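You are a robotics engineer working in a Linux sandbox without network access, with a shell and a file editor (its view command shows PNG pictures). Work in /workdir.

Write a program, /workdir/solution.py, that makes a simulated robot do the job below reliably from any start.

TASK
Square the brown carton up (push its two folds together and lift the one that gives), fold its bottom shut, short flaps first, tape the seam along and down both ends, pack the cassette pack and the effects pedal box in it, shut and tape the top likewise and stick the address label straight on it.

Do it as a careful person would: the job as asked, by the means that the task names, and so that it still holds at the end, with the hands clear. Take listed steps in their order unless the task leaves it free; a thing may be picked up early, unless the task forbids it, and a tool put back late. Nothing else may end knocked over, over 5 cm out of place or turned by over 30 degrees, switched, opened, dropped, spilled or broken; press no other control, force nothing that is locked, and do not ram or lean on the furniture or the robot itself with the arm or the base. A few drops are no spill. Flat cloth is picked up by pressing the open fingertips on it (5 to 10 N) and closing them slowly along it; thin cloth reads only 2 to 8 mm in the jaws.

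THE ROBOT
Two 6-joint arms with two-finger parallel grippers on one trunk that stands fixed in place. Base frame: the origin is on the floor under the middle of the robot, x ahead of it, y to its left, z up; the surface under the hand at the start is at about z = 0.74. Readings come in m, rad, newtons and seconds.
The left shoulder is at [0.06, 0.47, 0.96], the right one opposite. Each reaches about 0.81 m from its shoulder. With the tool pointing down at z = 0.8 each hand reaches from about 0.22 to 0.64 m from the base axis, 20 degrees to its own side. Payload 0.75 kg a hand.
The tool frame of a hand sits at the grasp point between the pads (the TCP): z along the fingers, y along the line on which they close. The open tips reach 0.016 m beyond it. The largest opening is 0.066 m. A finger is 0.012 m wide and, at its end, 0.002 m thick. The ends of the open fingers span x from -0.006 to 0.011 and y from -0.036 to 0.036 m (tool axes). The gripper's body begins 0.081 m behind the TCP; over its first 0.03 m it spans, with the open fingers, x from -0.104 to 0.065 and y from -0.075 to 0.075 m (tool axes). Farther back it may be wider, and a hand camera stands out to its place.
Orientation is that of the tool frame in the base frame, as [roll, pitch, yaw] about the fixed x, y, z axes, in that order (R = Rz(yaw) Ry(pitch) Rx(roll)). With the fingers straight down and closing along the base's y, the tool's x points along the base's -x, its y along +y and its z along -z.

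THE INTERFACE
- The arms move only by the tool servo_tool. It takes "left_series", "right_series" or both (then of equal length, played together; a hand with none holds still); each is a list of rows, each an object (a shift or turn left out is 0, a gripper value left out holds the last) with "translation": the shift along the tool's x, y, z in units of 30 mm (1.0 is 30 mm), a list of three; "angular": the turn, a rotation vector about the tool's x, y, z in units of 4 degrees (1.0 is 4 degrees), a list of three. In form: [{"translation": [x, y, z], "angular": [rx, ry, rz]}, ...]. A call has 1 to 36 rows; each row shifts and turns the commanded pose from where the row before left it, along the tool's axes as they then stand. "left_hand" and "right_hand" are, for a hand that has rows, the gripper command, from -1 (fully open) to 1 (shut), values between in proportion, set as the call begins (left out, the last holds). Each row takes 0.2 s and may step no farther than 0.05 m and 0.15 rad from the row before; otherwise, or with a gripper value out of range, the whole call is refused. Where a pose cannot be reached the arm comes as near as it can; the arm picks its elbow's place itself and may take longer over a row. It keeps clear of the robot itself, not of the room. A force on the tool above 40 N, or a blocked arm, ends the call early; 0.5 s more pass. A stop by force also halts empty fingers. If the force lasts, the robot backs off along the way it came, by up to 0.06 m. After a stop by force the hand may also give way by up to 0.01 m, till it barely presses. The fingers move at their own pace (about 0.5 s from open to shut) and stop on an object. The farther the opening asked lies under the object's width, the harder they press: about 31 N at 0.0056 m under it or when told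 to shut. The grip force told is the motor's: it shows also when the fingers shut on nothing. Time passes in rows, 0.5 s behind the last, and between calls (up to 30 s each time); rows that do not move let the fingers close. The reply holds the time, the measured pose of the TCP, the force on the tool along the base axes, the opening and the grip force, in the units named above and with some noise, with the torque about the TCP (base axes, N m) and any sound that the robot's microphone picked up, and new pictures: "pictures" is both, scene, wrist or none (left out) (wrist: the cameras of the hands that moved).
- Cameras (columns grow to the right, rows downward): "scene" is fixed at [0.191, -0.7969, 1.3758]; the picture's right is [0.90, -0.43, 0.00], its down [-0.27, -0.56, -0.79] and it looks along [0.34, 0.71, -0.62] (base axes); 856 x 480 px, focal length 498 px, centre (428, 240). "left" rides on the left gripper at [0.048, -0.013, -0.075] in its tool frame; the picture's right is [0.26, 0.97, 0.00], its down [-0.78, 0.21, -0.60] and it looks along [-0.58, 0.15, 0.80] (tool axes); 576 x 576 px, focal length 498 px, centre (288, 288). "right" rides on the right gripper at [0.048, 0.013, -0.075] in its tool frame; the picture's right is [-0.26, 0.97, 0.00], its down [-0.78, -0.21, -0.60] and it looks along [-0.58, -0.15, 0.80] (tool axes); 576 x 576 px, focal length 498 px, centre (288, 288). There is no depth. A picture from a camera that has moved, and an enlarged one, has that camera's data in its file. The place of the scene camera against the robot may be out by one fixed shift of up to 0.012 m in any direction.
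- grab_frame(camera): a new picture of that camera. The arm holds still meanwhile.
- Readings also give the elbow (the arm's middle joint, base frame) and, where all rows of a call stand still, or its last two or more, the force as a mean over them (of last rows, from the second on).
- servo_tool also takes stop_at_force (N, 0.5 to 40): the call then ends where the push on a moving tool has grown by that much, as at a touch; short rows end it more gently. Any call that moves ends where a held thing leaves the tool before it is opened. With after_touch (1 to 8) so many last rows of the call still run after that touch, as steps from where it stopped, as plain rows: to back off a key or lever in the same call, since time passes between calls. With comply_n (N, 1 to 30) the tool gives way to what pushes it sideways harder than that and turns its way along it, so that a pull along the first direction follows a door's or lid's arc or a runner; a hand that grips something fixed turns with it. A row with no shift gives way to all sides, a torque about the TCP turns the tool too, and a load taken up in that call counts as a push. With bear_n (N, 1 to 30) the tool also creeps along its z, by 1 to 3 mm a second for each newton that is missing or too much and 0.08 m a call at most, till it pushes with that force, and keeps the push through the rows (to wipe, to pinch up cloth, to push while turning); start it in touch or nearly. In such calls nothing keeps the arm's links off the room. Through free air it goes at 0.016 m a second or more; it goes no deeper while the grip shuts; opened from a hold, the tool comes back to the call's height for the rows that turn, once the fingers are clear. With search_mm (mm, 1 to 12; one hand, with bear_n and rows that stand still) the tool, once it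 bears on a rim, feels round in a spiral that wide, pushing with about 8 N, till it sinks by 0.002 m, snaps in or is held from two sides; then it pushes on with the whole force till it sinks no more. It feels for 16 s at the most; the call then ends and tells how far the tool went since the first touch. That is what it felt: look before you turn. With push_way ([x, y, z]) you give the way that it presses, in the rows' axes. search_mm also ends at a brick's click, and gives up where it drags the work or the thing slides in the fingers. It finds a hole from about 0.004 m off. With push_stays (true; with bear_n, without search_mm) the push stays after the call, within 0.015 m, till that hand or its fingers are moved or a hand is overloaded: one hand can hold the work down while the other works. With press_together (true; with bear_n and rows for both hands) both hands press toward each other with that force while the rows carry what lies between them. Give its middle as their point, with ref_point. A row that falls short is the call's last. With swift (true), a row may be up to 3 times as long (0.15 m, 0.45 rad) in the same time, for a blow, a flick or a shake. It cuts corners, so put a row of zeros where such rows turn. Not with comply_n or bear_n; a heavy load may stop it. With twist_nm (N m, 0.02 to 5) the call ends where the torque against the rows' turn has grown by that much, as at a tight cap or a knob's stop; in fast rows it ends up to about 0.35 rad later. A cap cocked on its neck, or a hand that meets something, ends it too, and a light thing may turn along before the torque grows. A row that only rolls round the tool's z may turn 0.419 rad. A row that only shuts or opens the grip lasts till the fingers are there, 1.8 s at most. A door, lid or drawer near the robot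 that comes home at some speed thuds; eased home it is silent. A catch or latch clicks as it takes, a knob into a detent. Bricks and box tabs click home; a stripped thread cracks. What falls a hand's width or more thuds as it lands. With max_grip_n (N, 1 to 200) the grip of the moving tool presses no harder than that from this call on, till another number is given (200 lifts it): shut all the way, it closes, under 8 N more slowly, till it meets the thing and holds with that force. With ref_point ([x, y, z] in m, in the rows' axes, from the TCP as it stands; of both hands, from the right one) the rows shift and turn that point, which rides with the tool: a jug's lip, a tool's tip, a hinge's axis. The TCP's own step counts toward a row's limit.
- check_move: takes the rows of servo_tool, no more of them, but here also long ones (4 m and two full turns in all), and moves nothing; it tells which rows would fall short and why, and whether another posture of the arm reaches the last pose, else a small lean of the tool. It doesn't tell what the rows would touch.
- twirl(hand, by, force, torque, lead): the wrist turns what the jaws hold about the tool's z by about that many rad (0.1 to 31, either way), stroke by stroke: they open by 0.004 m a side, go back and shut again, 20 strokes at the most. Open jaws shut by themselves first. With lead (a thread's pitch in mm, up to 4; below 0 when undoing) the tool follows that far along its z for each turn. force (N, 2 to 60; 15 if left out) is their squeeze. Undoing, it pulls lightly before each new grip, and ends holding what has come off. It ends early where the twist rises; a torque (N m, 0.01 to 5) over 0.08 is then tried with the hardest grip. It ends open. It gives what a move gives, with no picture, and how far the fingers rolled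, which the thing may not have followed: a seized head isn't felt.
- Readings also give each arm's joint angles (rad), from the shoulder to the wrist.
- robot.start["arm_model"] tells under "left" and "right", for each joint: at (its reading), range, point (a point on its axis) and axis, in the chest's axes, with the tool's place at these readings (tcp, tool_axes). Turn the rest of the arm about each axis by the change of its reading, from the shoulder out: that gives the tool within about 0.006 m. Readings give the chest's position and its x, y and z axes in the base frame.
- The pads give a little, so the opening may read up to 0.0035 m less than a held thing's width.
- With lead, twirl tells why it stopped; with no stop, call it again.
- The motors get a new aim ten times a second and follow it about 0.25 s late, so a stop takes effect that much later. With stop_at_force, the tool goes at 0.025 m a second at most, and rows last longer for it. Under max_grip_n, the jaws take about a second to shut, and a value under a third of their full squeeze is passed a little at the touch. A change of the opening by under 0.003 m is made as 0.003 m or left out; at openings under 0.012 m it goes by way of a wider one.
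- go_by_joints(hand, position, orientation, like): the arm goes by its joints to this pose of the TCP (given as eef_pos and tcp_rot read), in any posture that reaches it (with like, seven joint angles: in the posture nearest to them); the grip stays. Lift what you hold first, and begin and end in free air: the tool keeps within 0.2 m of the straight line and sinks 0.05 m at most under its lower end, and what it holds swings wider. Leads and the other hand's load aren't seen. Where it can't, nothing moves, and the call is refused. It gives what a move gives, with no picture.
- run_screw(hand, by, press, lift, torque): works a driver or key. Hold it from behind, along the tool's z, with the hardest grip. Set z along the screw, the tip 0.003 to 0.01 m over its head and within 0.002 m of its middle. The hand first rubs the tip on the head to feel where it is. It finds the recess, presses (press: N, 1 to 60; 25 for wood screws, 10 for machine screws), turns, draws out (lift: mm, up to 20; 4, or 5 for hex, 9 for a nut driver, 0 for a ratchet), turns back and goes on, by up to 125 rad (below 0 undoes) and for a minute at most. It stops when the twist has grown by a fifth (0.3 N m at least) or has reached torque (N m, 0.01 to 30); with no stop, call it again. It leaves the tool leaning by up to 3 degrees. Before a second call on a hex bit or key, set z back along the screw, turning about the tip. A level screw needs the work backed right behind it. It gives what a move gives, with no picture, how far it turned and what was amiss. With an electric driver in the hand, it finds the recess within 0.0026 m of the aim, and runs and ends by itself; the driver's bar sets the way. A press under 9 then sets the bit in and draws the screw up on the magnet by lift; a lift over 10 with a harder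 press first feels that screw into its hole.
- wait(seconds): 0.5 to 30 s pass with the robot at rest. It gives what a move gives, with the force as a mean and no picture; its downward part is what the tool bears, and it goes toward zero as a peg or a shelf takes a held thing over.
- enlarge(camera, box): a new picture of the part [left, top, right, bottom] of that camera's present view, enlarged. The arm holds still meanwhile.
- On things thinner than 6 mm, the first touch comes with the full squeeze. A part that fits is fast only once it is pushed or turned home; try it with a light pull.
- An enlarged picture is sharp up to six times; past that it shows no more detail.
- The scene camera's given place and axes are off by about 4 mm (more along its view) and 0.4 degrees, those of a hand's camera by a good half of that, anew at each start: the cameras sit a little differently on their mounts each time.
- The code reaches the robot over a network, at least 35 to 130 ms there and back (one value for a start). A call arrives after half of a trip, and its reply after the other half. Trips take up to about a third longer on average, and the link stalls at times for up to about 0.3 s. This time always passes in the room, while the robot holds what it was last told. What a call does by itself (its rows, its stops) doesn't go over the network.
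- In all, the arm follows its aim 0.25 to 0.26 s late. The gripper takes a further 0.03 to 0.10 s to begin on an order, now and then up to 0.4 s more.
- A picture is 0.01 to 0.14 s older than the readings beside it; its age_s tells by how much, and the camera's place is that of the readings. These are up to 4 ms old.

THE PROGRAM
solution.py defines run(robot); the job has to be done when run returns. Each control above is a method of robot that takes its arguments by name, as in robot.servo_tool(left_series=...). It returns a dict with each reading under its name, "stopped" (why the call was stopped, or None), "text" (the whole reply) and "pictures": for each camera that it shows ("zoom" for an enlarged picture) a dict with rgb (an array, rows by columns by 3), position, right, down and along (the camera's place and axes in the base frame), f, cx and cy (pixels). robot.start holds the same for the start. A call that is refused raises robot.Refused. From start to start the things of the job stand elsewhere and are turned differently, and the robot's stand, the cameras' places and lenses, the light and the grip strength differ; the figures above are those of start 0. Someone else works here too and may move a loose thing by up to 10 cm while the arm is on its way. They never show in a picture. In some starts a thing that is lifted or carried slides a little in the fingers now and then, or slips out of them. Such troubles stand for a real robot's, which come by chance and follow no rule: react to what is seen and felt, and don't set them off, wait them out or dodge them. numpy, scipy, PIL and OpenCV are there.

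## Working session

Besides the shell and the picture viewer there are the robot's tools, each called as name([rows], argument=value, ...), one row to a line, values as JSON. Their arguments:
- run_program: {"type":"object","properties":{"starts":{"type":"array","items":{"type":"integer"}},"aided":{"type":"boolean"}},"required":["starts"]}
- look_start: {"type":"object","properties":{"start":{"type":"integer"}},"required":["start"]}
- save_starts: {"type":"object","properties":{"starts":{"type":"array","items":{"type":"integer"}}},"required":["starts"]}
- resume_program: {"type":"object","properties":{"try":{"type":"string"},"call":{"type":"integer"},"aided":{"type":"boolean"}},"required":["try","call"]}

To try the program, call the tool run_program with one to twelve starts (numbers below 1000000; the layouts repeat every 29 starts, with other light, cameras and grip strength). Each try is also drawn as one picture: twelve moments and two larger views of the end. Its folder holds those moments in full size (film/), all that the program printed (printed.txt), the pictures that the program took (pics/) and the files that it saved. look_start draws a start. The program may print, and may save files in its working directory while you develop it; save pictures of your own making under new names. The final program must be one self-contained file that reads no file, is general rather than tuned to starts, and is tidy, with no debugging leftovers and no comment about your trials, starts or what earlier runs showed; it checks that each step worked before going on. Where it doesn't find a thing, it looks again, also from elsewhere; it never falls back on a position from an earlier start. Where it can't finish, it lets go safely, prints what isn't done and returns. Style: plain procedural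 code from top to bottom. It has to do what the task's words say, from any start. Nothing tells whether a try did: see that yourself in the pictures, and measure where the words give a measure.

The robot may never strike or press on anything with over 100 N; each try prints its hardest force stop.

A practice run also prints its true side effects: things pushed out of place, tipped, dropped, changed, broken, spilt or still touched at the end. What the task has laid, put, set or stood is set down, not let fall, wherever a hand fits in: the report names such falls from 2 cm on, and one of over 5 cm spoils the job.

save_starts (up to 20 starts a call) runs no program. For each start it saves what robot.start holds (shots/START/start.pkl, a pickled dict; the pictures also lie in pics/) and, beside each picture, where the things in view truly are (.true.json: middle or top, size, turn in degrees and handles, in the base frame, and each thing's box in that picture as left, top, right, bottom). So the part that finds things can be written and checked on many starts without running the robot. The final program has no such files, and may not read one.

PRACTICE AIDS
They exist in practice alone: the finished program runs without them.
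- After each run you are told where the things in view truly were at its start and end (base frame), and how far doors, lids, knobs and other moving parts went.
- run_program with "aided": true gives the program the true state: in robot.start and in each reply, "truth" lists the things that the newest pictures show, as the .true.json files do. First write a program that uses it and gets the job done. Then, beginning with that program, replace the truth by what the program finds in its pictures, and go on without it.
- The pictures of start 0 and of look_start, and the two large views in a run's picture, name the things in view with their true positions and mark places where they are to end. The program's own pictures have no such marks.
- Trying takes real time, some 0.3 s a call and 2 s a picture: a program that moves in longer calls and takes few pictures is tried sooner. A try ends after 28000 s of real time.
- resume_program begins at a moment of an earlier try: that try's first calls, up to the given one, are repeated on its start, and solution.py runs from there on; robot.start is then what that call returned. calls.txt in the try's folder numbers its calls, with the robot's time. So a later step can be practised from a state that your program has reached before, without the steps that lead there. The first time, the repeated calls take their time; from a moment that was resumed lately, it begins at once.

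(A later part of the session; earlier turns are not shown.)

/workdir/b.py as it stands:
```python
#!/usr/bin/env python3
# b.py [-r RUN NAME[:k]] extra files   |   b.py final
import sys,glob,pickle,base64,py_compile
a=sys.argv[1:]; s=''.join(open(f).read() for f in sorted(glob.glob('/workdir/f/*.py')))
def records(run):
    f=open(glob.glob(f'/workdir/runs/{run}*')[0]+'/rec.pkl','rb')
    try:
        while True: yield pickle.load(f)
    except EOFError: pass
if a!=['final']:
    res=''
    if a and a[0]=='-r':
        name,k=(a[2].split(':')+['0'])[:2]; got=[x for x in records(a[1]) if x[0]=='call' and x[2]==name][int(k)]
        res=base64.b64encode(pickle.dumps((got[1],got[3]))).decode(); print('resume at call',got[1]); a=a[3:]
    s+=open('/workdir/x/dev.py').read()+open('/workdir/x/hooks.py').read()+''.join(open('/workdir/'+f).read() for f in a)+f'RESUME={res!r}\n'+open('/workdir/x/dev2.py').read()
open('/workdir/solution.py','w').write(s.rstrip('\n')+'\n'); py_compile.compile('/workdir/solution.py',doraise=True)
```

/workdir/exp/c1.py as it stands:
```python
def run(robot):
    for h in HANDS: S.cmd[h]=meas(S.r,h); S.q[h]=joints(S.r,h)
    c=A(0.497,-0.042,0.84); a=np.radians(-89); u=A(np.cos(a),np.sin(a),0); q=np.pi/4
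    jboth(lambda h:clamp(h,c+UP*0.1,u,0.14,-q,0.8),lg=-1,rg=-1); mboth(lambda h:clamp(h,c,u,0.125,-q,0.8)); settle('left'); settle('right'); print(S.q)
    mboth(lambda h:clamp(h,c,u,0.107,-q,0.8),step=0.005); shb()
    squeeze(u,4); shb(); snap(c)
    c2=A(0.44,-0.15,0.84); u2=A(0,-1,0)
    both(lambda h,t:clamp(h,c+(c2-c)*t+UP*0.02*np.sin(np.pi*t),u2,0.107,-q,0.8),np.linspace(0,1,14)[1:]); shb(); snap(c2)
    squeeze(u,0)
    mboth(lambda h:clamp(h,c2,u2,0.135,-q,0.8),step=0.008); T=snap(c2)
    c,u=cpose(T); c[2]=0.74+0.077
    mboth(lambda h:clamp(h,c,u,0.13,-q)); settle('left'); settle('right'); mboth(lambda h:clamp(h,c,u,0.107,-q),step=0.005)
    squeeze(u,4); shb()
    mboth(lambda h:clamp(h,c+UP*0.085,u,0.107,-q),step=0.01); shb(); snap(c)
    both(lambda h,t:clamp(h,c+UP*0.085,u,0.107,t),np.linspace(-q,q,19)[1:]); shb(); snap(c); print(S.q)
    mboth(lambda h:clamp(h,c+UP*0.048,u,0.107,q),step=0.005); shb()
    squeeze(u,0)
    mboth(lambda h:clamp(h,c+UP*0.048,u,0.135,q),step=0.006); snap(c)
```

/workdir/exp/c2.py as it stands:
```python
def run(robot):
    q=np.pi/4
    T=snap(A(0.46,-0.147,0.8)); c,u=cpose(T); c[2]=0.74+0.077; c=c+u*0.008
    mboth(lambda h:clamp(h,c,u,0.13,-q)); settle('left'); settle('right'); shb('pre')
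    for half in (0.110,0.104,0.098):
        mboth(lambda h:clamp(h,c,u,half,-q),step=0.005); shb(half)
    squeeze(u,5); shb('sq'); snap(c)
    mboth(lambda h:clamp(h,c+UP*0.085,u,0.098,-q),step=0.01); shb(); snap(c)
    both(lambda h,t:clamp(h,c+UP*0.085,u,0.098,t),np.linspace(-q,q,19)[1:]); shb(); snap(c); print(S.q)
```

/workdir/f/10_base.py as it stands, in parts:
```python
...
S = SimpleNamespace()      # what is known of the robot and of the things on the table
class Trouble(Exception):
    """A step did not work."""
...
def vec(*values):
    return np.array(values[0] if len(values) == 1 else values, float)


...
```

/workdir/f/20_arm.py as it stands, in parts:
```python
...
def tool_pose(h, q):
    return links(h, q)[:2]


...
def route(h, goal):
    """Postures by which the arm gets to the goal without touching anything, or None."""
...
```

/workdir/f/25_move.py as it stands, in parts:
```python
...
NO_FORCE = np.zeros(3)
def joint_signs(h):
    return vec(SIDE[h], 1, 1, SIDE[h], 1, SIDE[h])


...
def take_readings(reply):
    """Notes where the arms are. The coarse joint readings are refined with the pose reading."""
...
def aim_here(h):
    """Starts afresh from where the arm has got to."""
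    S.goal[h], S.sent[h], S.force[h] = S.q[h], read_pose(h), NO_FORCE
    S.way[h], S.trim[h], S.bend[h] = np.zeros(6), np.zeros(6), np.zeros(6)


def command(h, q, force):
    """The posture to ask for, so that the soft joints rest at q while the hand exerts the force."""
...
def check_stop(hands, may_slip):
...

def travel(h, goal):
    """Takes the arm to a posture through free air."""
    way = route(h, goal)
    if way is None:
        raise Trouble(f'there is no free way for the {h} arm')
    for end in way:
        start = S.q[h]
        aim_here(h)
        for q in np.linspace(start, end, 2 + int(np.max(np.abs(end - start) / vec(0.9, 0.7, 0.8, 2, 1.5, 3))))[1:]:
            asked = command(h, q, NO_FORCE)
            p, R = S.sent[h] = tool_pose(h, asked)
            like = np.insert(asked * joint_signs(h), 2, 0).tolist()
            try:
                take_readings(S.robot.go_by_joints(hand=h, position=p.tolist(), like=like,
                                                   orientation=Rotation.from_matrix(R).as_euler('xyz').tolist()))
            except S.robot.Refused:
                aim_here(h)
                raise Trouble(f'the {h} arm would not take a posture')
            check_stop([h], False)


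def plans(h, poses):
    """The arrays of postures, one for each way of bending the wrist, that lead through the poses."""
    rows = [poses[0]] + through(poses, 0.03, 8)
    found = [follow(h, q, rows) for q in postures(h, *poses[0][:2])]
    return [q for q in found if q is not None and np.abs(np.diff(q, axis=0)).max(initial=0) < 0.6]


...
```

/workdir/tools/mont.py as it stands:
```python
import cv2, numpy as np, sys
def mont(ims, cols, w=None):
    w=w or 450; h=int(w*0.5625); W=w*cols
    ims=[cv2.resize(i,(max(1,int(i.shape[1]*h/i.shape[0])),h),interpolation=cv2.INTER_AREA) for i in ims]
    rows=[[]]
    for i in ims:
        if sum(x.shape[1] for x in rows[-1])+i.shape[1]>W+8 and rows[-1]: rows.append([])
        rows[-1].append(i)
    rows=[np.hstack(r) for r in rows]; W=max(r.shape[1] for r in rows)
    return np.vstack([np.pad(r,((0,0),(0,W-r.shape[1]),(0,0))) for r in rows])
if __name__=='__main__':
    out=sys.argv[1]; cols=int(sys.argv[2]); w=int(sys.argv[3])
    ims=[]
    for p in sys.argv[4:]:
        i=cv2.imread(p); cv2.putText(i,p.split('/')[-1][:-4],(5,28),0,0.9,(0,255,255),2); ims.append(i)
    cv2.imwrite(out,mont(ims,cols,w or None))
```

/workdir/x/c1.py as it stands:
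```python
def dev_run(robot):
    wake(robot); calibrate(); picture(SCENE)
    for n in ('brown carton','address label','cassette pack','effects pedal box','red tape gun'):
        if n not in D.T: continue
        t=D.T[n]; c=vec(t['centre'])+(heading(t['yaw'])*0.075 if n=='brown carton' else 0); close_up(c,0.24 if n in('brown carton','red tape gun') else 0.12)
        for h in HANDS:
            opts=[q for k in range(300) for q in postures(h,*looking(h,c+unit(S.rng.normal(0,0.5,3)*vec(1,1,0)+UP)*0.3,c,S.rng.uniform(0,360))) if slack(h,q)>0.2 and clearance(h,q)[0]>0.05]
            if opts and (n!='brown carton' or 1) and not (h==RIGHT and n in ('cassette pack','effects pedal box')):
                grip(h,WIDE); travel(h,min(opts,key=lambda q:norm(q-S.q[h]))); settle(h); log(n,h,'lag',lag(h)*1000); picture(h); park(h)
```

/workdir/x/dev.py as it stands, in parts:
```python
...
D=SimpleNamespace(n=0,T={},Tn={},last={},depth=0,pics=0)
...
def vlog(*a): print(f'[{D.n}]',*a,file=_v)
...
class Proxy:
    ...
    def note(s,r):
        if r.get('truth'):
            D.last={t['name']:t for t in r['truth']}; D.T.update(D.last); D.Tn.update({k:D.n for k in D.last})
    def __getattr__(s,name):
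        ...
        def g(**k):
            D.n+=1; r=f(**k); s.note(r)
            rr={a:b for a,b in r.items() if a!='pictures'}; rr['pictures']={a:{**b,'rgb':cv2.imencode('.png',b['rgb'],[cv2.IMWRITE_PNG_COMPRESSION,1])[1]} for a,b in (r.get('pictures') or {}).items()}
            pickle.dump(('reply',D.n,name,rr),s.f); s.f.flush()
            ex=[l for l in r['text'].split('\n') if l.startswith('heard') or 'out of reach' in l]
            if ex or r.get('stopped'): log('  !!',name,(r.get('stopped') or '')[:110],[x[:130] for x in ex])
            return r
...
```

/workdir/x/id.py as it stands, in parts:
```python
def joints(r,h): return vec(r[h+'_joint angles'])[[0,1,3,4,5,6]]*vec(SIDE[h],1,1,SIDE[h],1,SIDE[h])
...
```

```bash
cd /workdir; ls exp; for f in t13 t14 u3 r1 fl4 u2 b2 b3 b4; do echo "#### $f"; cat exp/$f.py; done; cat src/clamp0.py src/clamp1.py
```

```text
b1.py
b2.py
b3.py
b4.py
c1.py
c2.py
cal1.py
e1.py
e2.py
e3.py
e4.py
f1.py
f10.py
f11.py
f12.py
f13.py
f14.py
f2.py
f3.py
f4.py
f5.py
f6.py
f7.py
f8.py
f9.py
fl1.py
fl2.py
fl3.py
fl4.py
g1.py
g2.py
id1.py
id2.py
id3.py
k1.py
l1.py
p1.py
r1.py
s1.py
s2.py
s3.py
t1.py
t10.py
t11.py
t12.py
t13.py
t14.py
t2.py
t3.py
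t4.py
t5.py
t6.py
t7.py
t8.py
t9.py
u1.py
u2.py
u3.py
#### t13
def run(robot):
    E=0.1085; r=0.0115; sync('right'); S.load['right']=(2.5,S.g[0]*0.45); S.k=(-0.17,0.025,80,0,0)
    mv('right',gpose(rp(-0.17,0.025),S.d,80))
    gm((-0.15,-0.02,110,0,0),(-0.135,-0.055,125,0,0),step=0.01); settle('right'); gunsee(0.2); gs(S.k)
    gm((-E-r,-0.055,125,0,0),left=push('left',-UP*12))
    gm((-E-r,-0.055,125,5.5,0))
    gm((-E-r,-0.03,125,5.5,1))
    gm((-E-r,-0.01,125,5.5,1)); look()
    gm((-E-r,-0.01,125,0,0),(-E-r-0.003,0.01,115,0,0),(-E-0.005,0.022,95,0,0),(-0.098,0.02,80,0,0)); 
    gm((-0.098,r,80,0,0),(-0.098,r,80,0,-7))
    gm((-0.05,r,74,1,-7)); gm((0.01,r,70,1,-7)); look()
    play(left=push('left',0*UP)); mv('left',holder(0.06,0,0.01),holder(0.075,0,0.025),holder(0.12,0.0,0.035),step=0.006); sync('left')
    jmv('left',*side(0.04,0.08,0.08),grip=1); mv('left',side(0.015,0.05,0.042)); settle('left')
    mv('left',side(0.006,0.05,0.042),step=0.005); play(left=push('left',-UP*22)); sh('left')
    gm((0.06,r,56,1,-7)); gm((0.098,r,45,1,-7))
    gm((0.098,r,45,0,0),(0.105,0.018,42,0,0),(E+0.012,0.012,38,0,0),(E+r+0.004,-0.012,32,0,0)); look()
    gm((E+r,-0.012,32,0,0),(E+r,-0.012,32,-5,0))
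    gm((E+r,-0.035,28,-5,-1)); gm((E+r,-0.055,25,-5,-1)); look()
    for el in (35,45,55,65): gm((E+r,-0.055,el,-4,0))
    gm((E+r,-0.055,65,0,0),(E+r+0.015,-0.06,65,0,0)); gm((E+r+0.015,-0.085,65,0,0)); look()
#### t14
def run(robot):
    E=0.1085; r=0.0115
    play(left=push('left',-UP*22)); sh('left')
    gm((0.06,r,56,1,-9)); gm((0.098,r,45,1,-9))
    gm((0.098,r,45,0,0),(0.105,0.024,42,0,0),(E+0.024,0.02,38,0,0)); gm((E+r+0.012,-0.012,32,0,0)); look()
    gm((E+r,-0.012,32,0,0),(E+r,-0.012,32,-5.5,0))
    gm((E+r,-0.035,28,-5.5,-1)); gm((E+r,-0.055,25,-5.5,-1)); look()
    for el in (35,45,55): gm((E+r,-0.055,el,-4,0))
    gm((E+r,-0.055,55,0,0),(E+r+0.015,-0.06,55,0,0)); gm((E+r+0.015,-0.085,55,0,0)); look()
#### u3
def run(robot):
    E=0.1085; r=0.0115; sync('right'); S.load['right']=(2.5,S.g[0]*0.45); S.k=(-0.17,0.11,80,0,0)
    gm((-0.17,0.025,80,0,0),(-0.15,-0.02,110,0,0),(-0.135,-0.05,125,0,0),step=0.01); settle('right'); gunsee(0.2); gs(S.k)
    gm((-E-r,-0.055,125,0,0),left=push('left',-UP*12))
    gm((-E-r,-0.055,125,5.5,0))
    gm((-E-r,-0.03,125,5.5,1))
    gm((-E-r,-0.01,125,5.5,1)); look()
    gm((-E-r,-0.01,125,0,0),(-E-r-0.003,0.01,115,0,0),(-E-0.005,0.022,95,0,0),(-0.098,0.02,80,0,0)); 
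    gm((-0.098,r,80,0,0),(-0.098,r,80,0,-7))
    gm((-0.05,r,74,1,-7)); gm((0.01,r,70,1,-7)); look()
    play(left=push('left',0*UP)); mv('left',holder(0.06,0,0.01),holder(0.075,0,0.025),holder(0.12,0.0,0.035),step=0.006); sync('left')
    jmv('left',*side(0.04,0.08,0.08),grip=1); mv('left',side(0.015,0.05,0.042)); settle('left')
    mv('left',side(0.006,0.05,0.042),step=0.005); play(left=push('left',-UP*22)); sh('left')
    gm((0.06,r,56,1,-9)); gm((0.098,r,45,1,-9))
    gm((0.098,r,45,0,0),(0.105,0.024,42,0,0),(E+0.024,0.02,38,0,0)); gm((E+r+0.012,-0.012,32,0,0)); look()
    gm((E+r,-0.012,32,0,0),(E+r,-0.012,32,-5.5,0))
    gm((E+r,-0.035,28,-5.5,-1)); gm((E+r,-0.055,25,-5.5,-1)); look()
    for el in (35,45,55): gm((E+r,-0.055,el,-4,0))
    gm((E+r,-0.055,55,0,0),(E+r+0.015,-0.06,55,0,0)); gm((E+r+0.025,-0.07,55,0,0)); look()
    play(left=push('left',0*UP)); mv('left',side(0.03,0.06,0.05),side(0.08,0.12,0.1),step=0.01); sync('left')
    mv('left',S.cmd['left'][0]+A(-0.02,0.1,0.05))
    gm((0.16,-0.06,55,0,0),(0.16,0.1,55,0,0),step=0.02); gunsee(0.2)
    u=dirn(10); v=np.cross(UP,u); gc=A(0.529,-0.486,0.769); Rg=np.column_stack([u,v,UP])
    R=Rg@S.g[1].T; p=gc+Rg@ROLLER-R@S.g[0]
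    mv('right',gpose(pt(-0.05,0,0.15),S.d,70))
    jmv('right',p+UP*0.2,R,flip=0); S.ang=None; mv('right',p+UP*0.03,step=0.015); settle('right'); mv('right',p+UP*0.001,step=0.005); sh('right')
    S.load['right']=(0,np.zeros(3))
    mv('right',S.cmd['right'][0],grip=opening(0.05)); mv('right',S.cmd['right'][0]+UP*0.15,step=0.015); S.armed=0; snap(gc,0.2,('red tape gun',))
    P=S.c+S.d*0.11-UP*0.03; L=lookpose('left',P+S.d*0.16+UP*0.1,P,0.83); jmv('left',L[0]+UP*0.05,L[1],grip=-1); pic('left')
    P=A(0.59,0.24,0.815); L=lookpose('left',P+A(-0.16,0.0,0.06),P,0.80); jmv('left',L[0]+UP*0.05,L[1],grip=-1); mv('left',L[0]); pic('left'); zoom(P,0.08)
    L=lookpose('left',P+A(-0.03,0.16,0.04),P,0.80); mv('left',S.cmd['left'][0]+UP*0.1); jmv('left',L[0]+UP*0.1,L[1],grip=-1); mv('left',L[0]); r=pic('left'); print([t for t in r['truth'] if 'label' in t['name']])
#### r1
def run(robot):
    play(left=push('left',0*UP)); mv('left',side(0.03,0.06,0.05),side(0.08,0.12,0.1),step=0.01); sync('left')
    S.ang=dict(A=90)
    mv('left',S.cmd['left'][0]+A(-0.02,0.1,0.05))
    gm((0.16,-0.06,55,0,0),(0.16,0.06,55,0,0),step=0.02); gunsee(0.2)
    u=dirn(10); v=np.cross(UP,u); gc=A(0.529,-0.486,0.769); Rg=np.column_stack([u,v,UP])
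    R=Rg@S.g[1].T; p=gc+Rg@ROLLER-R@S.g[0]; print('p',p,'R',R[:,2])
    mv('right',gpose(pt(-0.05,0,0.08),S.d,70))
    jmv('right',p+UP*0.2,R,flip=0); S.ang=None; mv('right',p+UP*0.03,step=0.015); settle('right'); gunsee(0.2)
    for z in (0.015,0.005,0,-0.004):
        mv('right',p+UP*z,step=0.005); sh('right'); snap(gc,0.2,('red tape gun',))
    S.load['right']=(0,np.zeros(3))
    mv('right',S.cmd['right'][0],grip=opening(0.05)); mv('right',S.cmd['right'][0]+UP*0.12,step=0.015); S.armed=0; snap(gc,0.2,('red tape gun',))
    for h,m in (('right',-S.d),('left',S.d)):
        P=S.c+m*0.11-UP*0.03; L=lookpose(h,P+m*0.16+UP*0.08+(S.f*-0.05 if h=='left' else S.f*-0.1),P,0.83)
        if L: jmv(h,L[0]+UP*0.1,L[1]); mv(h,L[0]); pic(h); mv(h,L[0]+UP*0.1)
#### fl4
def pivot(C,yaw,gap=0.0,F=0.0,la=33,az=45):
    d=dirn(yaw); e=UP*np.cos(np.radians(az))-np.cross(d,UP)*np.sin(np.radians(az)); la=np.radians(la)
    x=np.cross(d,e); R=frame(d*np.cos(la)-e*np.sin(la),-x*np.sign(x[2]))
    return C-d*(0.1085+gap+0.001)-R@A(0.001,0,0.016),R,d*F
def driver(C,yaw,th,gap=0.0,F=0.0):
    d=dirn(yaw); e=rv(d*np.radians(th))@UP; la=np.radians(6)*e[2]
    R=frame(-d*np.cos(la)-e*np.sin(la),e)
    return C+d*(0.1085+gap+0.0005)-R@A(0.001,0,0.016),R,-d*F
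def do(K,n,half=0.25):
    P=[[a+(b-a)*t for a,b in zip(K[i],K[i+1])] for i in range(len(K)-1) for t in np.arange(1,n+1)/n]
    play(left=[driver(C,y,th,g,F) for C,y,th,g,F in P],right=[pivot(C,y,g,F) for C,y,th,g,F in P]); shb(); print(np.degrees(S.q['left']).round(),np.degrees(S.q['right']).round()); snap(K[-1][0],half)
def run(robot):
    S.ang=dict(A=90); look(); y0=np.degrees(np.arctan2(S.d[1],S.d[0])); C0=pt(0,0,0); C0[2]=0.848; t0=-25; sg=-1
    S.at={h:A(0,0,0.016) for h in HANDS}
    jmv('right',*pivot(C0+UP*0.08-S.f*0.05,y0,0.025)[:2],grip=1,flip=0); mv('right',pivot(C0-S.f*0.02,y0,0.02)[:2],pivot(C0,y0,0.012)[:2],step=0.015); settle('right')
    jmv('left',*driver(C0+UP*0.1,y0,t0,0.05)[:2],grip=-1,flip=1); mv('left',driver(C0,y0,t0,0.03)[:2],driver(C0,y0,t0,0.012)[:2],step=0.015); settle('left'); print(np.degrees(S.q['left']).round(),np.degrees(S.q['right']).round())
    S.ang=None
    C1=A(0.45,-0.135,0.91); C2=A(0.45,-0.13,0.81); F=10
    K=[(C0,y0,t0,0.012,0),(C0,y0,t0,0,0),(C0,y0,t0,0,F),(C0+UP*0.03,y0,t0,0,F),(C1,130,t0,0,F),(C1,130,t0+sg*90,0,F),(C1,130,t0+sg*180,0,F),(C2+UP*0.03,130,t0+sg*180,0,F),(C2,130,t0+sg*180,0,F),(C2,130,t0+sg*180,0,0),(C2,130,t0+sg*180,0.02,0)]
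    do(K[0:3],4); do(K[2:4],6)
    if not hasattr(robot,'rb') or S.T['brown carton']['centre'][2]<0.88 and 'Fake' not in str(robot.rb): return
    do(K[3:5],6); do(K[4:6],16); do(K[5:7],16); do(K[6:8],10); do(K[7:9],8); do(K[8:11],4)
#### u2
GOODS={'effects pedal box':(0.105,0.052,0.048),'cassette pack':(0.112,0.054,0.070)}
def item(n):
    t=S.T[n]; return A(t['centre']),dirn(t['yaw'])
def stage(n):
    L,W,H=GOODS[n]; c,u=item(n); st=pt(0.195,0.06,0); best=None
    for la in (0,10,20):
        for sg in (1,-1):
          for s2 in (1,-1):
            p=A(c[0],c[1],0.74+H-0.015); R=frame(lean(u*sg,la),-u*sg); p2=A(st[0],st[1],p[2]); R2=frame(lean(S.f*s2,la),-S.f*s2)
            Q=[ik('left',x+UP*z,Y) for x,Y in ((p,R),(p2,R2)) for z in (0,0.1)]
            if all(Q):
                sc=min(min(margin(q[0]) for q in Q),reach('left',p+UP*0.1,R)*20,reach('left',p2+UP*0.1,R2)*20)
                if best is None or sc>best[0]: best=(sc,p,R,p2,R2)
    sc,p,R,p2,R2=best; print('score',sc)
    jmv('left',p+UP*0.1,R,grip=-1,flip=0); mv('left',p+UP*0.03,step=0.015); settle('left'); mv('left',p,step=0.01); mv('left',p,grip=1,max_grip_n=200); sh('left')
    mv('left',p+UP*0.1,step=0.015); jmv('left',p2+UP*0.1,R2,flip=0); mv('left',p2+UP*0.02,step=0.015); mv('left',p2-UP*0.002,step=0.006); sh('left'); mv('left',S.cmd['left'][0],grip=-1); mv('left',p2+UP*0.12)
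    S.T[n]={**S.T[n],'centre':list(st),'yaw':39}; jmv('left',A(0.33,0.25,0.95),DOWN,flip=0); snap(st,0.25,(n,))
def load(n,hg,K):
    L,W,H=GOODS[n]; c,u=item(n); u=u*np.sign(u@S.f); la=27
    R=frame(lean(-u,la),-UP); p=A(c[0],c[1],0.74+hg)+u*0.02
    jmv('right',p+UP*0.17,R,grip=-1,flip=0); mv('right',p+UP*0.04,step=0.02); mv('right',p,step=0.01); mv('right',p,grip=1,max_grip_n=200); sh('right')
    mv('right',p+UP*0.2,step=0.02); snap(st if 0 else S.c,0.25,(n,))
    def pose(s,w,z,ta,la=27):
        Q=rv(np.cross(UP,S.d)*np.radians(ta)); e=S.d*np.sign(ta)*W/2
        q=pt(s,w,0); q[2]=0.748+z; return q+e+Q@(UP*hg-e),Q@frame(lean(-S.f,la),-UP)
    mv('right',pose(*K[0]),step=0.02); 
    for k in K[1:]: mv('right',pose(*k),step=0.008); sh('right',str(k))
    mv('right',S.cmd['right'][0],grip=-1); k=K[-1]; mv('right',pose(k[0],k[1],k[2]+0.04,k[3]),pose(k[0],k[1]+0.005,0.19,k[3]),step=0.012); mv('right',S.cmd['right'][0]+A(-0.05,-0.2,0)); snap(S.c,0.25,tuple(GOODS))
def run1(robot):
    sync('left'); sync('right'); S.c[2]=0.8395; look(); S.ang=dict(A=0,B=0,near=0,far=0)
    mv('left',S.cmd['left'][0]+S.d*0.02+UP*0.05,S.cmd['left'][0]+S.d*0.04+UP*0.17); mv('right',S.cmd['right'][0]-S.f*0.08-S.d*0.02+UP*0.2)
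    p,R=A(0.33,0.25,0.95),DOWN; q=ik('left',p,R)[0]
    jmv('left',p,R,flip=0); snap(S.c,0.35)
    n='effects pedal box'; stage(n); load(n,0.046,[(-0.03,0.035,0.19,8,15),(-0.04,0.035,0.04,8,15),(-0.04,0.035,0.012,8),(-0.04,0.035,0.001,8)])
    n='cassette pack'; stage(n); load(n,0.06,[(0.025,0.035,0.19,-5,15),(0.028,0.035,0.03,-5,15),(0.028,0.035,0.006,-5),(-0.008,0.035,0.006,0),(-0.008,0.035,-0.002,0)])
def swing(side,b0,b1,drop=0.006):
    P0=S.cmd['left']; n=int(np.ceil(abs(b1-b0)/5))
    go('left',[about(P0,pt(0,side*HW,0.0035-drop),-side*S.d*np.radians((b1-b0)*k/n)) for k in range(1,n+1)])
def take(side):
    jmv('left',*flappinch(S.d,side,-0.05,0.075,80),grip=opening(0.04),flip=1); mv('left',flappinch(S.d,side,-0.012,0.064,80)); settle('left'); print(np.degrees(S.q['left']).round())
    mv('left',flappinch(S.d,side,0.03,0.057,80),step=0.01); mv('left',S.cmd['left'][0],grip=1); sh('left')
def leave(side):
    S.robot.wait(seconds=8); snap(S.c); swing(side,76,48); p,R=S.cmd['left']; mv('left',p+UP*0.005,grip=opening(0.018)); mv('left',p+UP*0.005-R[:,2]*0.07,step=0.012); look()
def run(robot):
    run1(robot); look()
    R=frame(lean(-S.d,0),S.d); p=pt(-0.045,-HW,-0.007)-R[:,2]*0.016
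    jmv('right',p+UP*0.12,R,grip=0,flip=0); mv('right',p+UP*0.09); settle('right')
    mv('right',(p,R),step=0.015); settle('right'); mv('right',p,grip=1); look()
    mv('right',(p-UP*0.01+S.f*0.005,rv(np.cross(UP,S.f)*0.08)@R),step=0.004); sh('right'); look()
    w=0.066; S.ang=dict(B=0,near=0,far=0)
    jmv('left',*creaser(-0.06,0.1,35,w),grip=opening(w),flip=0); mv('left',creaser(-0.02,0.062,35,w)); settle('left')
    go('left',[creaser(*k,w) for k in keys([(-0.02,0.062,35),(0.005,0.062,35),(0.02,0.057,35),(0.042,0.04,25)],4)]); snap(S.c)
    go('left',[creaser(*k,w) for k in keys([(0.042,0.04,25),(0.048,0.0,22)],5)]); snap(S.c)
    go('left',[creaser(*k,w) for k in keys([(0.048,0.0,22),(0.05,-0.03,22)],5)]); snap(S.c)
    for w in (0.052,0.04,0.028,0.016):
        go('left',[creaser(w*0.93-0.002,-0.032,22,w)],lg=opening(w))
    look(); robot.wait(seconds=12); snap(S.c); pic('left')
    go('left',[creaser(*k,0.055) for k in keys([(0.016,-0.032,22),(0.045,-0.03,22),(0.04,0.03,25),(0.0,0.06,35)],3)],lg=opening(0.055)); look()
    mv('left',creaser(-0.05,0.09,45,0.055)); S.ang=dict(B=0,near=0)
    take(1); S.ang=None
    p,R=S.cmd['right']; mv('right',(p+UP*0.01-S.f*0.005,rv(np.cross(UP,S.f)*-0.08)@R),step=0.004); mv('right',S.cmd['right'][0],grip=0); mv('right',S.cmd['right'][0]+UP*0.11)
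    mv('left',S.cmd['left'][0]-UP*0.006,step=0.004); look(); S.ang=dict(near=0,far=0)
    f=lambda a,z,w=-0.012:poker(unit(-S.d-S.f*np.clip((0.045-a)*7,0,0.6)),a-HL,w,z,50)
    jmv('right',*f(-0.05,0.11),grip=1); mv('right',f(-0.02,0.062)); settle('right')
    go('right',[f(*k) for k in keys([(-0.02,0.062),(0.005,0.062),(0.025,0.057),(0.045,0.038),(0.055,0.01),(0.055,-0.01)],4)]); look(); S.ang=dict(near=0)
    swing(1,0,45)
    go('right',[f(*k) for k in keys([(0.055,-0.01),(0.05,0.005),(0.03,0.02),(-0.005,0.04)],3)]); mv('right',S.cmd['right'][0]+A(0,-0.08,0.03),S.cmd['right'][0]+A(-0.1,-0.15,0.05))
    swing(1,45,76); leave(1); S.ang=dict(far=45)
    take(-1); mv('left',S.cmd['left'][0]-UP*0.006,step=0.004); swing(-1,0,76); leave(-1); S.ang=dict(A=90)
    jmv('left',*holder(0.13,0.0,0.11),grip=-1,flip=0); mv('left',holder(0.06,0.0,0.07)); settle('left')
    go('left',path('left',holder(0.06,0,0.02),step=0.008)); look()
    go('left',path('left',holder(0.06,0,-0.018),step=0.005),lg=opening(0.05)); look()
    u=dirn(11); v=np.cross(UP,u); gc=A(S.T['red tape gun']['centre'])
    R=frame(lean(-u,40),u); p=gc-u*0.043-v*0.017; p[2]=0.765; S.ang=None
    jmv('right',p+UP*0.12,R,grip=opening(0.05),flip=0)
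    mv('right',p+UP*0.04,step=0.015); settle('right'); mv('right',p,step=0.01); settle('right'); mv('right',p,p,p,grip=1); sh('right')
    Rg=np.column_stack([u,v,UP]); S.g=(R.T@(gc+Rg@ROLLER-p),R.T@Rg)
    mv('right',p+UP*0.1,p+UP*0.2,step=0.01); gunsee(0.2)
    S.armed=1; S.ang=dict(A=90)
    jmv('right',*gpose(pt(-0.17,0,0.11),S.d,80),flip=0); gunsee(0.2); print(np.degrees(S.q['right']).round()); pic('right'); pic('left')
#### b2
def run(robot):
    a=A(1,0,0); C=A(0.62,0.24,0.815); P=C-a*0.044
    for sg in (1,-1): print([np.degrees(q).round() for q in ik('left',*lpinch(P,a,15,sg))],[np.degrees(q).round() for q in ik('left',*lpinch(pt(0.044,-0.037,0.01),-S.d,30,sg))])
    mv('left',S.cmd['left'][0],grip=opening(0.03))
    gbj('left',*lpinch(P-a*0.05+UP*0.06,a,15)); mv('left',lpinch(P-a*0.03,a,15),step=0.01); settle('left'); sh('left'); pic('left')
    L=lookpose('right',A(0.5,-0.04,0.96),P,0.87); gbj('right',*L); pic('right')
    mv('left',lpinch(P,a,15),step=0.005); sh('left'); mv('left',S.cmd['left'][0],grip=1); sh('left'); pic('right'); lab(C)
    for k in ((0.01,0.003),(0.03,0.01),(0.06,0.02),(0.11,0.04)):
        mv('left',lpinch(P-a*k[0]+UP*k[1],a,15),step=0.005); sh('left'); pic('right'); lab(C)
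#### b3
def run(robot):
    W=-0.037; Z=0.005
    f=lambda s,z,p=25:lpinch(pt(s,W,Z+z),-S.d,p)
    L=lookpose('right',pt(-0.1,-0.1,0.14),pt(0,W,0.02),0.88); gbj('right',*L)
    mv('left',S.cmd['left'][0]+UP*0.1); mv('left',f(0.03,0.11),turn=0.08); settle('left'); print(np.degrees(S.q['left']).round()); pic('right'); lab(S.c)
    for k in ((0.027,0.07),(0.027,0.055),(0.035,0.035),(0.041,0.02),(0.043,0.01)):
        mv('left',f(*k),step=0.005); sh('left'); pic('right'); lab(S.c)
#### b4
def rub(s,w,z,F=0,la=8):
    R=frame(lean(-S.d,la),-S.d); return pt(s,w,0.005+z)-R[:,2]*0.016,R,-UP*F
def run(robot):
    W=-0.037; Z=0.005
    f=lambda s,z,p=25:lpinch(pt(s,W,Z+z),-S.d,p)
    mv('right',S.cmd['right'][0],grip=opening(0.04))
    gbj('right',*rub(-0.05,W,0.06)[:2]); mv('right',rub(-0.045,W,0.015)[:2],step=0.01); settle('right')
    play(right=[rub(-0.045,W,z,F) for z,F in ((0.01,0),(0.005,0),(0,0),(0,3),(0,6),(0,8))]); sh('right'); lab(S.c)
    play(right=[rub(s,W,0,8) for s in np.linspace(-0.045,-0.02,6)]); sh('right'); lab(S.c); pic('right')
    mv('left',f(0.043,0.016),grip=opening(0.012)); sh('left'); lab(S.c); pic('right')
    for s in (0.05,0.06,0.075,0.11):
        mv('left',f(s,0.018),step=0.004); sh('left'); lab(S.c)
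    pic('right'); mv('left',f(0.17,0.08),step=0.01); lab(S.c)
    play(right=[rub(s,W,0,8) for s in np.linspace(-0.02,0.055,15)]); sh('right'); lab(S.c)
    play(right=[rub(0.055,W,z,F) for z,F in ((0,4),(0,0),(0.01,0),(0.03,0),(0.06,0))]); mv('right',S.cmd['right'][0]+A(0,-0.15,0.05)); lab(S.c)
    L=lookpose('left',pt(0.17,-0.04,0.12),pt(0,W,0.0),0.86); gbj('left',*L); mv('left',S.cmd['left'][0],grip=-1); pic('left')
def clamp(h,c,u,half,phi,tau=np.radians(38)):
    v=np.cross(UP,u); d=-SIDE[h]*u; e=UP*np.cos(phi)+v*np.sin(phi)
    R=frame(d*np.cos(tau)-e*np.sin(tau),e)
    return c-d*half-R@A(0.008,0,0.016),R
def squeeze(u,F):
    for h in HANDS: S.push[h]=-SIDE[h]*u*F
    both(lambda h,t:S.cmd[h],range(2))
def cpose(T):
    a=np.radians(T['brown carton']['yaw']); return A(T['brown carton']['centre']),A(np.cos(a),np.sin(a),0)
def clamp(h,C,yaw,th,la,gap=0.0,F=0.0,up=1):
    d=dirn(yaw); inw=d*SIDE[h]; e=rv(d*np.radians(th))@UP; la=np.radians(la)
    R=frame(inw*np.cos(la)-e*np.sin(la),-e*up); tip=max((R@A(x,0,0.016) for x in (-0.006,0.008)),key=lambda t:t@inw)
    return C-inw*(0.1085+gap)-tip,R,inw*F
```

View /workdir/start0/pics/000_scene.png

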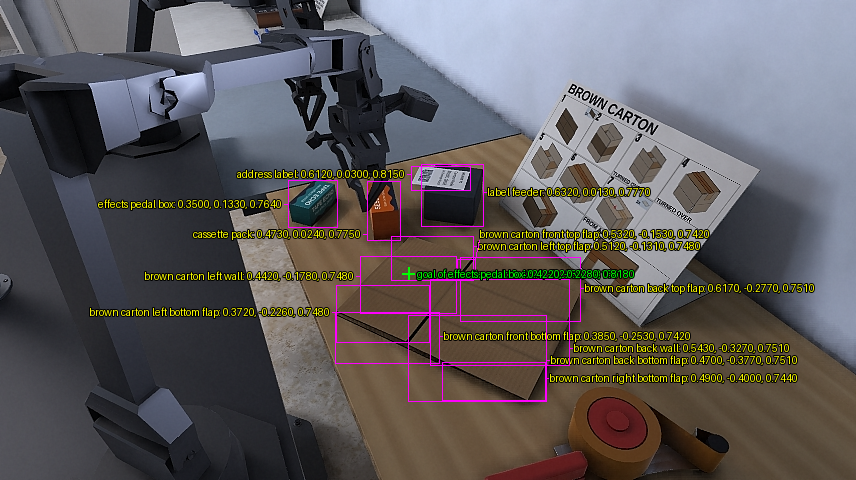

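```bash
cd /workdir; ls runs | tail -12; cat x/c2.py; cat runs/093*/log.txt | cut -c1-260 | tail -30; cat tools/last.sh; ls shots | head -40; ls shots/9 shots/9/pics; cat shots/9/pics/*scene.true.json | head -c 2500
```

```text
088_start9
089_start9
090_start9
091_start20
091_start3
091_start38
091_start9
092_start0
092_start16
092_start20
092_start9
093_start16
def dev_run(robot):
    wake0=robot.start; h=LEFT; S.robot=robot; S.offset={h:np.zeros(6) for h in HANDS}; S.q={}; S.width={}; take_readings(robot.start)
    a=S.q[h]; log(np.degrees(a)); b=np.radians([-71,41,91,139,70,74])
    def go(q,like=True):
        p,R=tool_pose(h,q)
        try: take_readings(robot.go_by_joints(hand=h,position=p.tolist(),orientation=Rotation.from_matrix(R).as_euler('xyz').tolist(),**({'like':np.insert(q*joint_signs(h),2,0).tolist()} if like else {}))); log('ok',np.degrees(q).round(),np.degrees(S.q[h]).round(),S.reply['time_s']); return True
        except robot.Refused as e: log('no',np.degrees(q).round(),e)
    go(b); go(b)
    p,R=read_pose(h); p2,R2=tool_pose(h,b)
    log(robot.check_move(left_series=[{'translation':(R.T@(p2-p)/0.03).tolist(),'angular':(np.degrees(rotvec(R.T@R2))/4).tolist()}])['text'][:600])
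    for t in (0.25,0.5,0.75,0.9,1): go(a+(b-a)*t)
    go(b,False)
    for q5 in (0,40,74,120,160,-40,-74,-120):
        b[5]=np.radians(q5); go(b)
[0] [-56.88   38.649  68.071 143.187   1.453 116.903]
[1] no [-71.  41.  91. 139.  70.  74.] it found no way there; nothing moved
[2] no [-71.  41.  91. 139.  70.  74.] it found no way there; nothing moved
[3] every row is in reach
[4] ok [-60.  39.  74. 142.  19. 106.] [-60.  39.  74. 142.  18. 106.] 34.7
[5] ok [-64.  40.  80. 141.  36.  95.] [-64.  40.  80. 141.  35.  95.] 35.8
[6] ok [-67.  40.  85. 140.  53.  85.] [-67.  41.  85. 140.  52.  85.] 36.9
[7] ok [-70.  41.  89. 139.  63.  78.] [-69.  41.  89. 139.  62.  79.] 37.8
[8] ok [-71.  41.  91. 139.  70.  74.] [-71.  41.  91. 139.  69.  74.] 38.7
[9] ok [-71.  41.  91. 139.  70.  74.] [-71.  41.  91. 139.  70.  74.] 39.5
[10] ok [-71.  41.  91. 139.  70.   0.] [-71.  41.  91. 139.  70.   0.] 41.1
[11] ok [-71.  41.  91. 139.  70.  40.] [-71.  41.  91. 139.  70.  40.] 42.4
[12] ok [-71.  41.  91. 139.  70.  74.] [-71.  41.  91. 139.  70.  74.] 43.6
[13] ok [-71.  41.  91. 139.  70. 120.] [-71.  42.  91. 139.  70. 120.] 44.9
[14] ok [-71.  41.  91. 139.  70. 160.] [-71.  42.  91. 139.  70. 159.] 46.1
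[15] ok [-71.  41.  91. 139.  70. -40.] [-71.  42.  91. 139.  70. -39.] 49.4
[16] ok [-71.  41.  91. 139.  70. -74.] [-71.  42.  91. 139.  70. -73.] 50.6
[17] ok [ -71.   41.   91.  139.   70. -120.] [ -71.   42.   91.  139.   70. -120.] 51.9
[17] END cpu 0
#!/bin/bash
# usage: last.sh [cols] [width] [pattern] [lastN]
d=$(ls -d /workdir/runs/*/ | sort | tail -1); echo $d; cat $d/printed.txt $d/log.txt | grep -v 'mean force' | cut -c1-260
python3 /workdir/tools/mont.py /workdir/view/a.png ${1:-3} ${2:-450} $(ls $d/pics/*.png | grep -v '/000_' | grep -E "${3:-png}" | tail -${4:-6})
0
1
10
11
12
13
14
15
16
17
18
19
2
20
21
22
23
24
25
26
27
28
3
4
5
6
7
8
9
shots/9:
pics
start.pkl

shots/9/pics:
000_left.json
000_left.png
000_left.true.json
000_right.json
000_right.png
000_right.true.json
000_scene.json
000_scene.png
000_scene.true.json
{"time_s": 0.0, "things": [{"name": "brown carton", "centre": [0.49, -0.055, 0.742], "size": [0.21, 0.101, 0.004], "yaw": -90.0, "tilt": 0, "foot_top_z": [0.74, 0.743]}, {"name": "cassette pack", "centre": [0.548, 0.108, 0.775], "size": [0.112, 0.054, 0.07], "yaw": 164.0, "tilt": 0, "foot_top_z": [0.74, 0.81], "box": [340, 172, 394, 245]}, {"name": "brown carton inside", "top": [0.445, -0.055, 0.818], "size": [0.198, 0.138], "yaw": -90.0}, {"name": "effects pedal box", "centre": [0.387, 0.18, 0.764], "size": [0.105, 0.052, 0.048], "yaw": -94.0, "tilt": 0, "foot_top_z": [0.74, 0.788], "box": [284, 271, 351, 311]}, {"name": "address label", "centre": [0.62, 0.24, 0.815], "size": [0.076, 0.114, 0.0], "yaw": -90.0, "tilt": 0, "foot_top_z": [0.814, 0.816], "box": [275, 128, 325, 189]}, {"name": "brown carton back bottom flap", "centre": [0.401, -0.205, 0.751], "handles": [[0.371, -0.239, 0.751]], "moves": "turns", "axis": [0.0, -1.0, 0.0], "pivot":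 [0.439, -0.205, 0.751], "now": 0.0, "shut_open": [90.0, 0.0], "box": [470, 290, 543, 329]}, {"name": "brown carton front bottom flap", "centre": [0.401, -0.055, 0.742], "handles": [[0.371, -0.021, 0.742]], "moves": "turns", "axis": [0.0, 1.0, 0.0], "pivot": [0.439, -0.055, 0.742], "now": 0.0, "shut_open": [90.0, 0.0], "box": [389, 297, 499, 325]}, {"name": "brown carton back wall", "centre": [0.49, -0.205, 0.751], "moves": "turns", "axis": [-1.0, 0.0, 0.0], "pivot": [0.49, -0.31, 0.749], "now": 178.0, "shut_open": [90.0, 0.0], "box": [475, 227, 588, 277]}, {"name": "brown carton left bottom flap", "centre": [0.405, -0.025, 0.748], "handles": [[0.375, -0.049, 0.749]], "moves": "turns", "axis": [0.0, -1.0, 0.03], "pivot": [0.443, -0.025, 0.748], "now": 0.0, "shut_open": [90.0, 0.0], "box": [389, 270, 470, 319]}, {"name": "brown carton left wall", "centre": [0.49, -0.025, 0.748], "moves": "turns", "axis": [-1.0, 0.0, 0.0], "pivot": [0.49, -0.1, 0.749], "now": 2.0, "shut_open": [90.0, 0.0], "box": [392, 222, 477, 277]}, {"name": "brown carton back top flap", "centre": [0.579, -0.205, 0.751], "handles": [[0.609, -0.205, 0.751]], "moves": "turns", "axis": [0.0, 1.0, 0.0], "pivot": [0.541, -0.205, 0.751], "now": 0.0, "shut_open": [90.0, 0.0], "box": [479, 190, 587, 239]}, {"name": "brown carton front top flap", "centre": [0.579, -0.055, 0.742], "handles": [[0.609, -0.055, 0.742]], "moves": "turns", "axis": [0.0, -1.0, 0.0], "pivot": [0.541, -0.055, 0.742], "now": 0.0, "shut_open": [90.0, 0.0], "box": [405, 184, 482, 229]}, 
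```

```bash
cd /workdir; python3 - <<'E'
s=open('f/25_move.py').read()
a=s.index('def travel(h, goal):'); b=s.index('def plans(h, poses):')
s=s[:a]+'''def hop(h, q, splits=4):
    """One move by the joints. A move that the robot refuses is made in two halves."""
    asked = command(h, q, NO_FORCE)
    p, R = S.sent[h] = tool_pose(h, asked)
    try:
        take_readings(S.robot.go_by_joints(hand=h, position=p.tolist(),
                                           orientation=Rotation.from_matrix(R).as_euler('xyz').tolist(),
                                           like=np.insert(asked * joint_signs(h), 2, 0).tolist()))
    except S.robot.Refused:
        aim_here(h)
        if not splits:
            raise Trouble(f'the {h} arm would not take a posture')
        hop(h, (S.q[h] + q) / 2, splits - 1)
        hop(h, q, splits - 1)
    check_stop([h], False)


def travel(h, goal):
    """Takes the arm to a posture through free air."""
    way = route(h, goal)
    if way is None:
        raise Trouble(f'there is no free way for the {h} arm')
    for end in way:
        start = S.q[h]
        aim_here(h)
        for q in np.linspace(start, end, 2 + int(np.max(np.abs(end - start) / vec(0.7, 0.5, 0.6, 1.6, 1, 3))))[1:]:
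            hop(h, q)


'''+s[b:]
open('f/25_move.py','w').write(s)
s=open('x/dev.py').read()
s=s.replace("            D.n+=1; r=f(**k); s.note(r)\n","            D.n+=1\n            try: r=f(**k)\n            except s.Refused as e: vlog('  refused',name,e); raise\n            s.note(r)\n")
open('x/dev.py','w').write(s)
E
./b.py x/c1.py
```

```text
(no output)
```

run_program(starts=[9,20], aided=true)

```text
start 9: the program ran to its end; ended at 205 s after 170 calls; force stops 0; side effects: none; picture: runs/094_start9/film.png
truly, at the start (base frame, m): brown carton middle [0.49, -0.055, 0.742], turned -90.0 degrees; cassette pack middle [0.548, 0.108, 0.775], turned 164.0 degrees; brown carton inside top [0.445, -0.055, 0.818], turned -90.0 degrees; effects pedal box middle [0.387, 0.18, 0.764], turned -94.0 degrees; address label middle [0.62, 0.24, 0.815], turned -90.0 degrees; brown carton back bottom flap middle [0.401, -0.205, 0.751], turned to 0.0 degrees (shut 90.0, open 0.0); brown carton front bottom flap middle [0.401, -0.055, 0.742], turned to 0.0 degrees (shut 90.0, open 0.0); brown carton back wall middle [0.49, -0.205, 0.751], turned to 178.0 degrees (shut 90.0, open 0.0); brown carton left bottom flap middle [0.405, -0.025, 0.748], turned to 0.0 degrees (shut 90.0, open 0.0); brown carton left wall middle [0.49, -0.025, 0.748], turned to 2.0 degrees (shut 90.0, open 0.0); brown carton back top flap middle [0.579, -0.205, 0.751], turned to 0.0 degrees (shut 90.0, open 0.0); brown carton front top flap middle [0.579, -0.055, 0.742], turned to 0.0 degrees (shut 90.0, open 0.0); brown carton left top flap middle [0.575, -0.025, 0.748], turned to 0.0 degrees (shut 90.0, open 0.0); label feeder middle [0.646, 0.24, 0.777], turned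 -90.0 degrees; red tape gun middle [0.529, -0.486, 0.769], turned 10.0 degrees
truly, at the end (base frame, m): brown carton middle [0.49, -0.055, 0.742], turned -90.0 degrees; cassette pack middle [0.548, 0.108, 0.775], turned 164.0 degrees; brown carton inside top [0.445, -0.055, 0.818], turned -90.0 degrees; effects pedal box middle [0.387, 0.18, 0.764], turned -94.0 degrees; address label middle [0.62, 0.24, 0.815], turned -90.0 degrees; red tape gun middle [0.529, -0.486, 0.769], turned 10.0 degrees; label feeder middle [0.646, 0.24, 0.777], turned -90.0 degrees
truly, parts that move: brown carton back bottom flap turns from 90 (shut) to 0 (open) degrees: 0 at the start, 0 to 0 on the way, 0 at the end; brown carton front bottom flap turns from 90 (shut) to 0 (open) degrees: 0 at the start, 0 to 0 on the way, 0 at the end; brown carton back wall turns from 90 (shut) to 0 (open) degrees: 178 at the start, 178 to 178 on the way, 178 at the end; brown carton left bottom flap turns from 90 (shut) to 0 (open) degrees: 0 at the start, 0 to 0 on the way, 0 at the end; brown carton left wall turns from 90 (shut) to 0 (open) degrees: 2 at the start, 2 to 2 on the way, 2 at the end; brown carton back top flap turns from 90 (shut) to 0 (open) degrees: 0 at the start, 0 to 0 on the way, 0 at the end; brown carton front top flap turns from 90 (shut) to 0 (open) degrees: 0 at the start, 0 to 0 on the way, 0 at the end; brown carton left top flap turns from 90 (shut) to 0 (open) degrees: 0 at the start, 0 to 0 on the way, 0 at the end

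start 20: the program ran to its end; ended at 210 s after 166 calls; force stops 0; side effects: none; picture: runs/094_start20/film.png
truly, at the start (base frame, m): brown carton middle [0.41, -0.121, 0.742], turned -75.0 degrees; cassette pack middle [0.416, 0.067, 0.775], turned -4.0 degrees; brown carton inside top [0.367, -0.133, 0.818], turned -75.0 degrees; effects pedal box middle [0.382, 0.193, 0.764], turned 47.0 degrees; address label middle [0.561, 0.03, 0.815], turned -85.0 degrees; brown carton back bottom flap middle [0.363, -0.289, 0.751], turned to 0.0 degrees (shut 90.0, open 0.0); brown carton back wall middle [0.449, -0.266, 0.751], turned to 178.0 degrees (shut 90.0, open 0.0); brown carton front bottom flap middle [0.324, -0.144, 0.742], turned to 0.0 degrees (shut 90.0, open 0.0); brown carton left bottom flap middle [0.32, -0.114, 0.748], turned to 0.0 degrees (shut 90.0, open 0.0); brown carton left wall middle [0.402, -0.092, 0.748], turned to 2.0 degrees (shut 90.0, open 0.0); brown carton back top flap middle [0.535, -0.243, 0.751], turned to 0.0 degrees (shut 90.0, open 0.0); brown carton front top flap middle [0.496, -0.098, 0.742], turned to 0.0 degrees (shut 90.0, open 0.0); brown carton left top flap middle [0.484, -0.07, 0.748], turned to 0.0 degrees (shut 90.0, open 0.0); label feeder middle [0.586, 0.032, 0.777], turned -85.0 degrees; red tape gun middle [0.43, -0.551, 0.769], turned 8.0 degrees; carton leaflet middle [0.736, -0.296, 0.873], turned -82.0 degrees
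truly, at the end (base frame, m): brown carton middle [0.41, -0.121, 0.742], turned -75.0 degrees; cassette pack middle [0.416, 0.067, 0.775], turned -4.0 degrees; brown carton inside top [0.367, -0.133, 0.818], turned -75.0 degrees; effects pedal box middle [0.382, 0.193, 0.764], turned 47.0 degrees; address label middle [0.561, 0.03, 0.815], turned -85.0 degrees; red tape gun middle [0.43, -0.551, 0.769], turned 8.0 degrees; brown carton back bottom flap middle [0.363, -0.289, 0.751], turned to 0.0 degrees (shut 90.0, open 0.0); brown carton right wall middle [0.457, -0.295, 0.744], turned to 2.0 degrees (shut 90.0, open 0.0); brown carton back wall middle [0.449, -0.266, 0.751], turned to 178.0 degrees (shut 90.0, open 0.0); brown carton back top flap middle [0.535, -0.243, 0.751], turned to 0.0 degrees (shut 90.0, open 0.0); carton leaflet middle [0.736, -0.296, 0.873], turned -82.0 degrees; brown carton front bottom flap middle [0.324, -0.144, 0.742], turned to 0.0 degrees (shut 90.0, open 0.0)
truly, parts that move: brown carton back bottom flap turns from 90 (shut) to 0 (open) degrees: 0 at the start, 0 to 0 on the way, 0 at the end; brown carton back wall turns from 90 (shut) to 0 (open) degrees: 178 at the start, 178 to 178 on the way, 178 at the end; brown carton front bottom flap turns from 90 (shut) to 0 (open) degrees: 0 at the start, 0 to 0 on the way, 0 at the end; brown carton left bottom flap turns from 90 (shut) to 0 (open) degrees: 0 at the start, 0 to 0 on the way, 0 at the end; brown carton left wall turns from 90 (shut) to 0 (open) degrees: 2 at the start, 2 to 2 on the way, 2 at the end; brown carton back top flap turns from 90 (shut) to 0 (open) degrees: 0 at the start, 0 to 0 on the way, 0 at the end; brown carton front top flap turns from 90 (shut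) to 0 (open) degrees: 0 at the start, 0 to 0 on the way, 0 at the end; brown carton left top flap turns from 90 (shut) to 0 (open) degrees: 0 at the start, 0 to 0 on the way, 0 at the end
```

```bash
cd /workdir; for d in runs/094*; do cat $d/log.txt | cut -c1-220; grep -c refused $d/verbose.txt; done
```

```text
[3] > calibrate
[4]  > find_leaflet
[118]  > solve_calibration
[118]   off [-1.3   0.1  -0.3   4.06  1.01  1.14] [ 0.12 -0.27  0.1   0.18  0.37 -1.06]
[118]   cam [-2.   0.9 -3.3 -0.  -0.1 -0. ] [-1.1  0.4  0.3  0.1  0.1  0.1] [-4.3 14.3 -1.2 -0.1  0.4 -0.2]
[119]  > find_leaflet
[125] brown carton left lag [ 0.707 -0.067 -0.466]
[131] brown carton right lag [ 0.153 -0.649 -0.759]
[138] address label left lag [-0.383  0.91  -0.47 ]
[145] address label right lag [-0.324  0.195 -0.856]
[152] cassette pack left lag [-0.093 -0.092  0.203]
[158] effects pedal box left lag [-0.02   0.235  0.038]
[164] red tape gun right lag [1.078 0.235 0.166]
[166] END cpu 31
2
[4] > calibrate
[5]  > find_leaflet
[116]  > solve_calibration
[116]   off [-0.56  0.2   0.2   2.04 -0.71 -0.86] [-0.6   0.17  0.17  2.07 -1.17  1.89]
[116]   cam [0.2 1.3 2.5 0.  0.1 0.1] [ 0.1 -3.1  3.4 -0.2 -0.   0. ] [-2.8 -0.3 -3.6 -0.2  0.1 -0.1]
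[117]  > find_leaflet
[123] brown carton left lag [-0.378  0.518 -0.113]
[130] brown carton right lag [-0.082 -0.258 -0.145]
[137] address label left lag [-0.2    0.37  -0.453]
[146] address label right lag [ 0.751 -1.127 -0.115]
[155] cassette pack left lag [ 0.654 -0.112 -0.514]
[162] effects pedal box left lag [-0.63   0.147 -0.164]
[168] red tape gun right lag [ 0.289 -0.216 -0.226]
[170] END cpu 28
2
```

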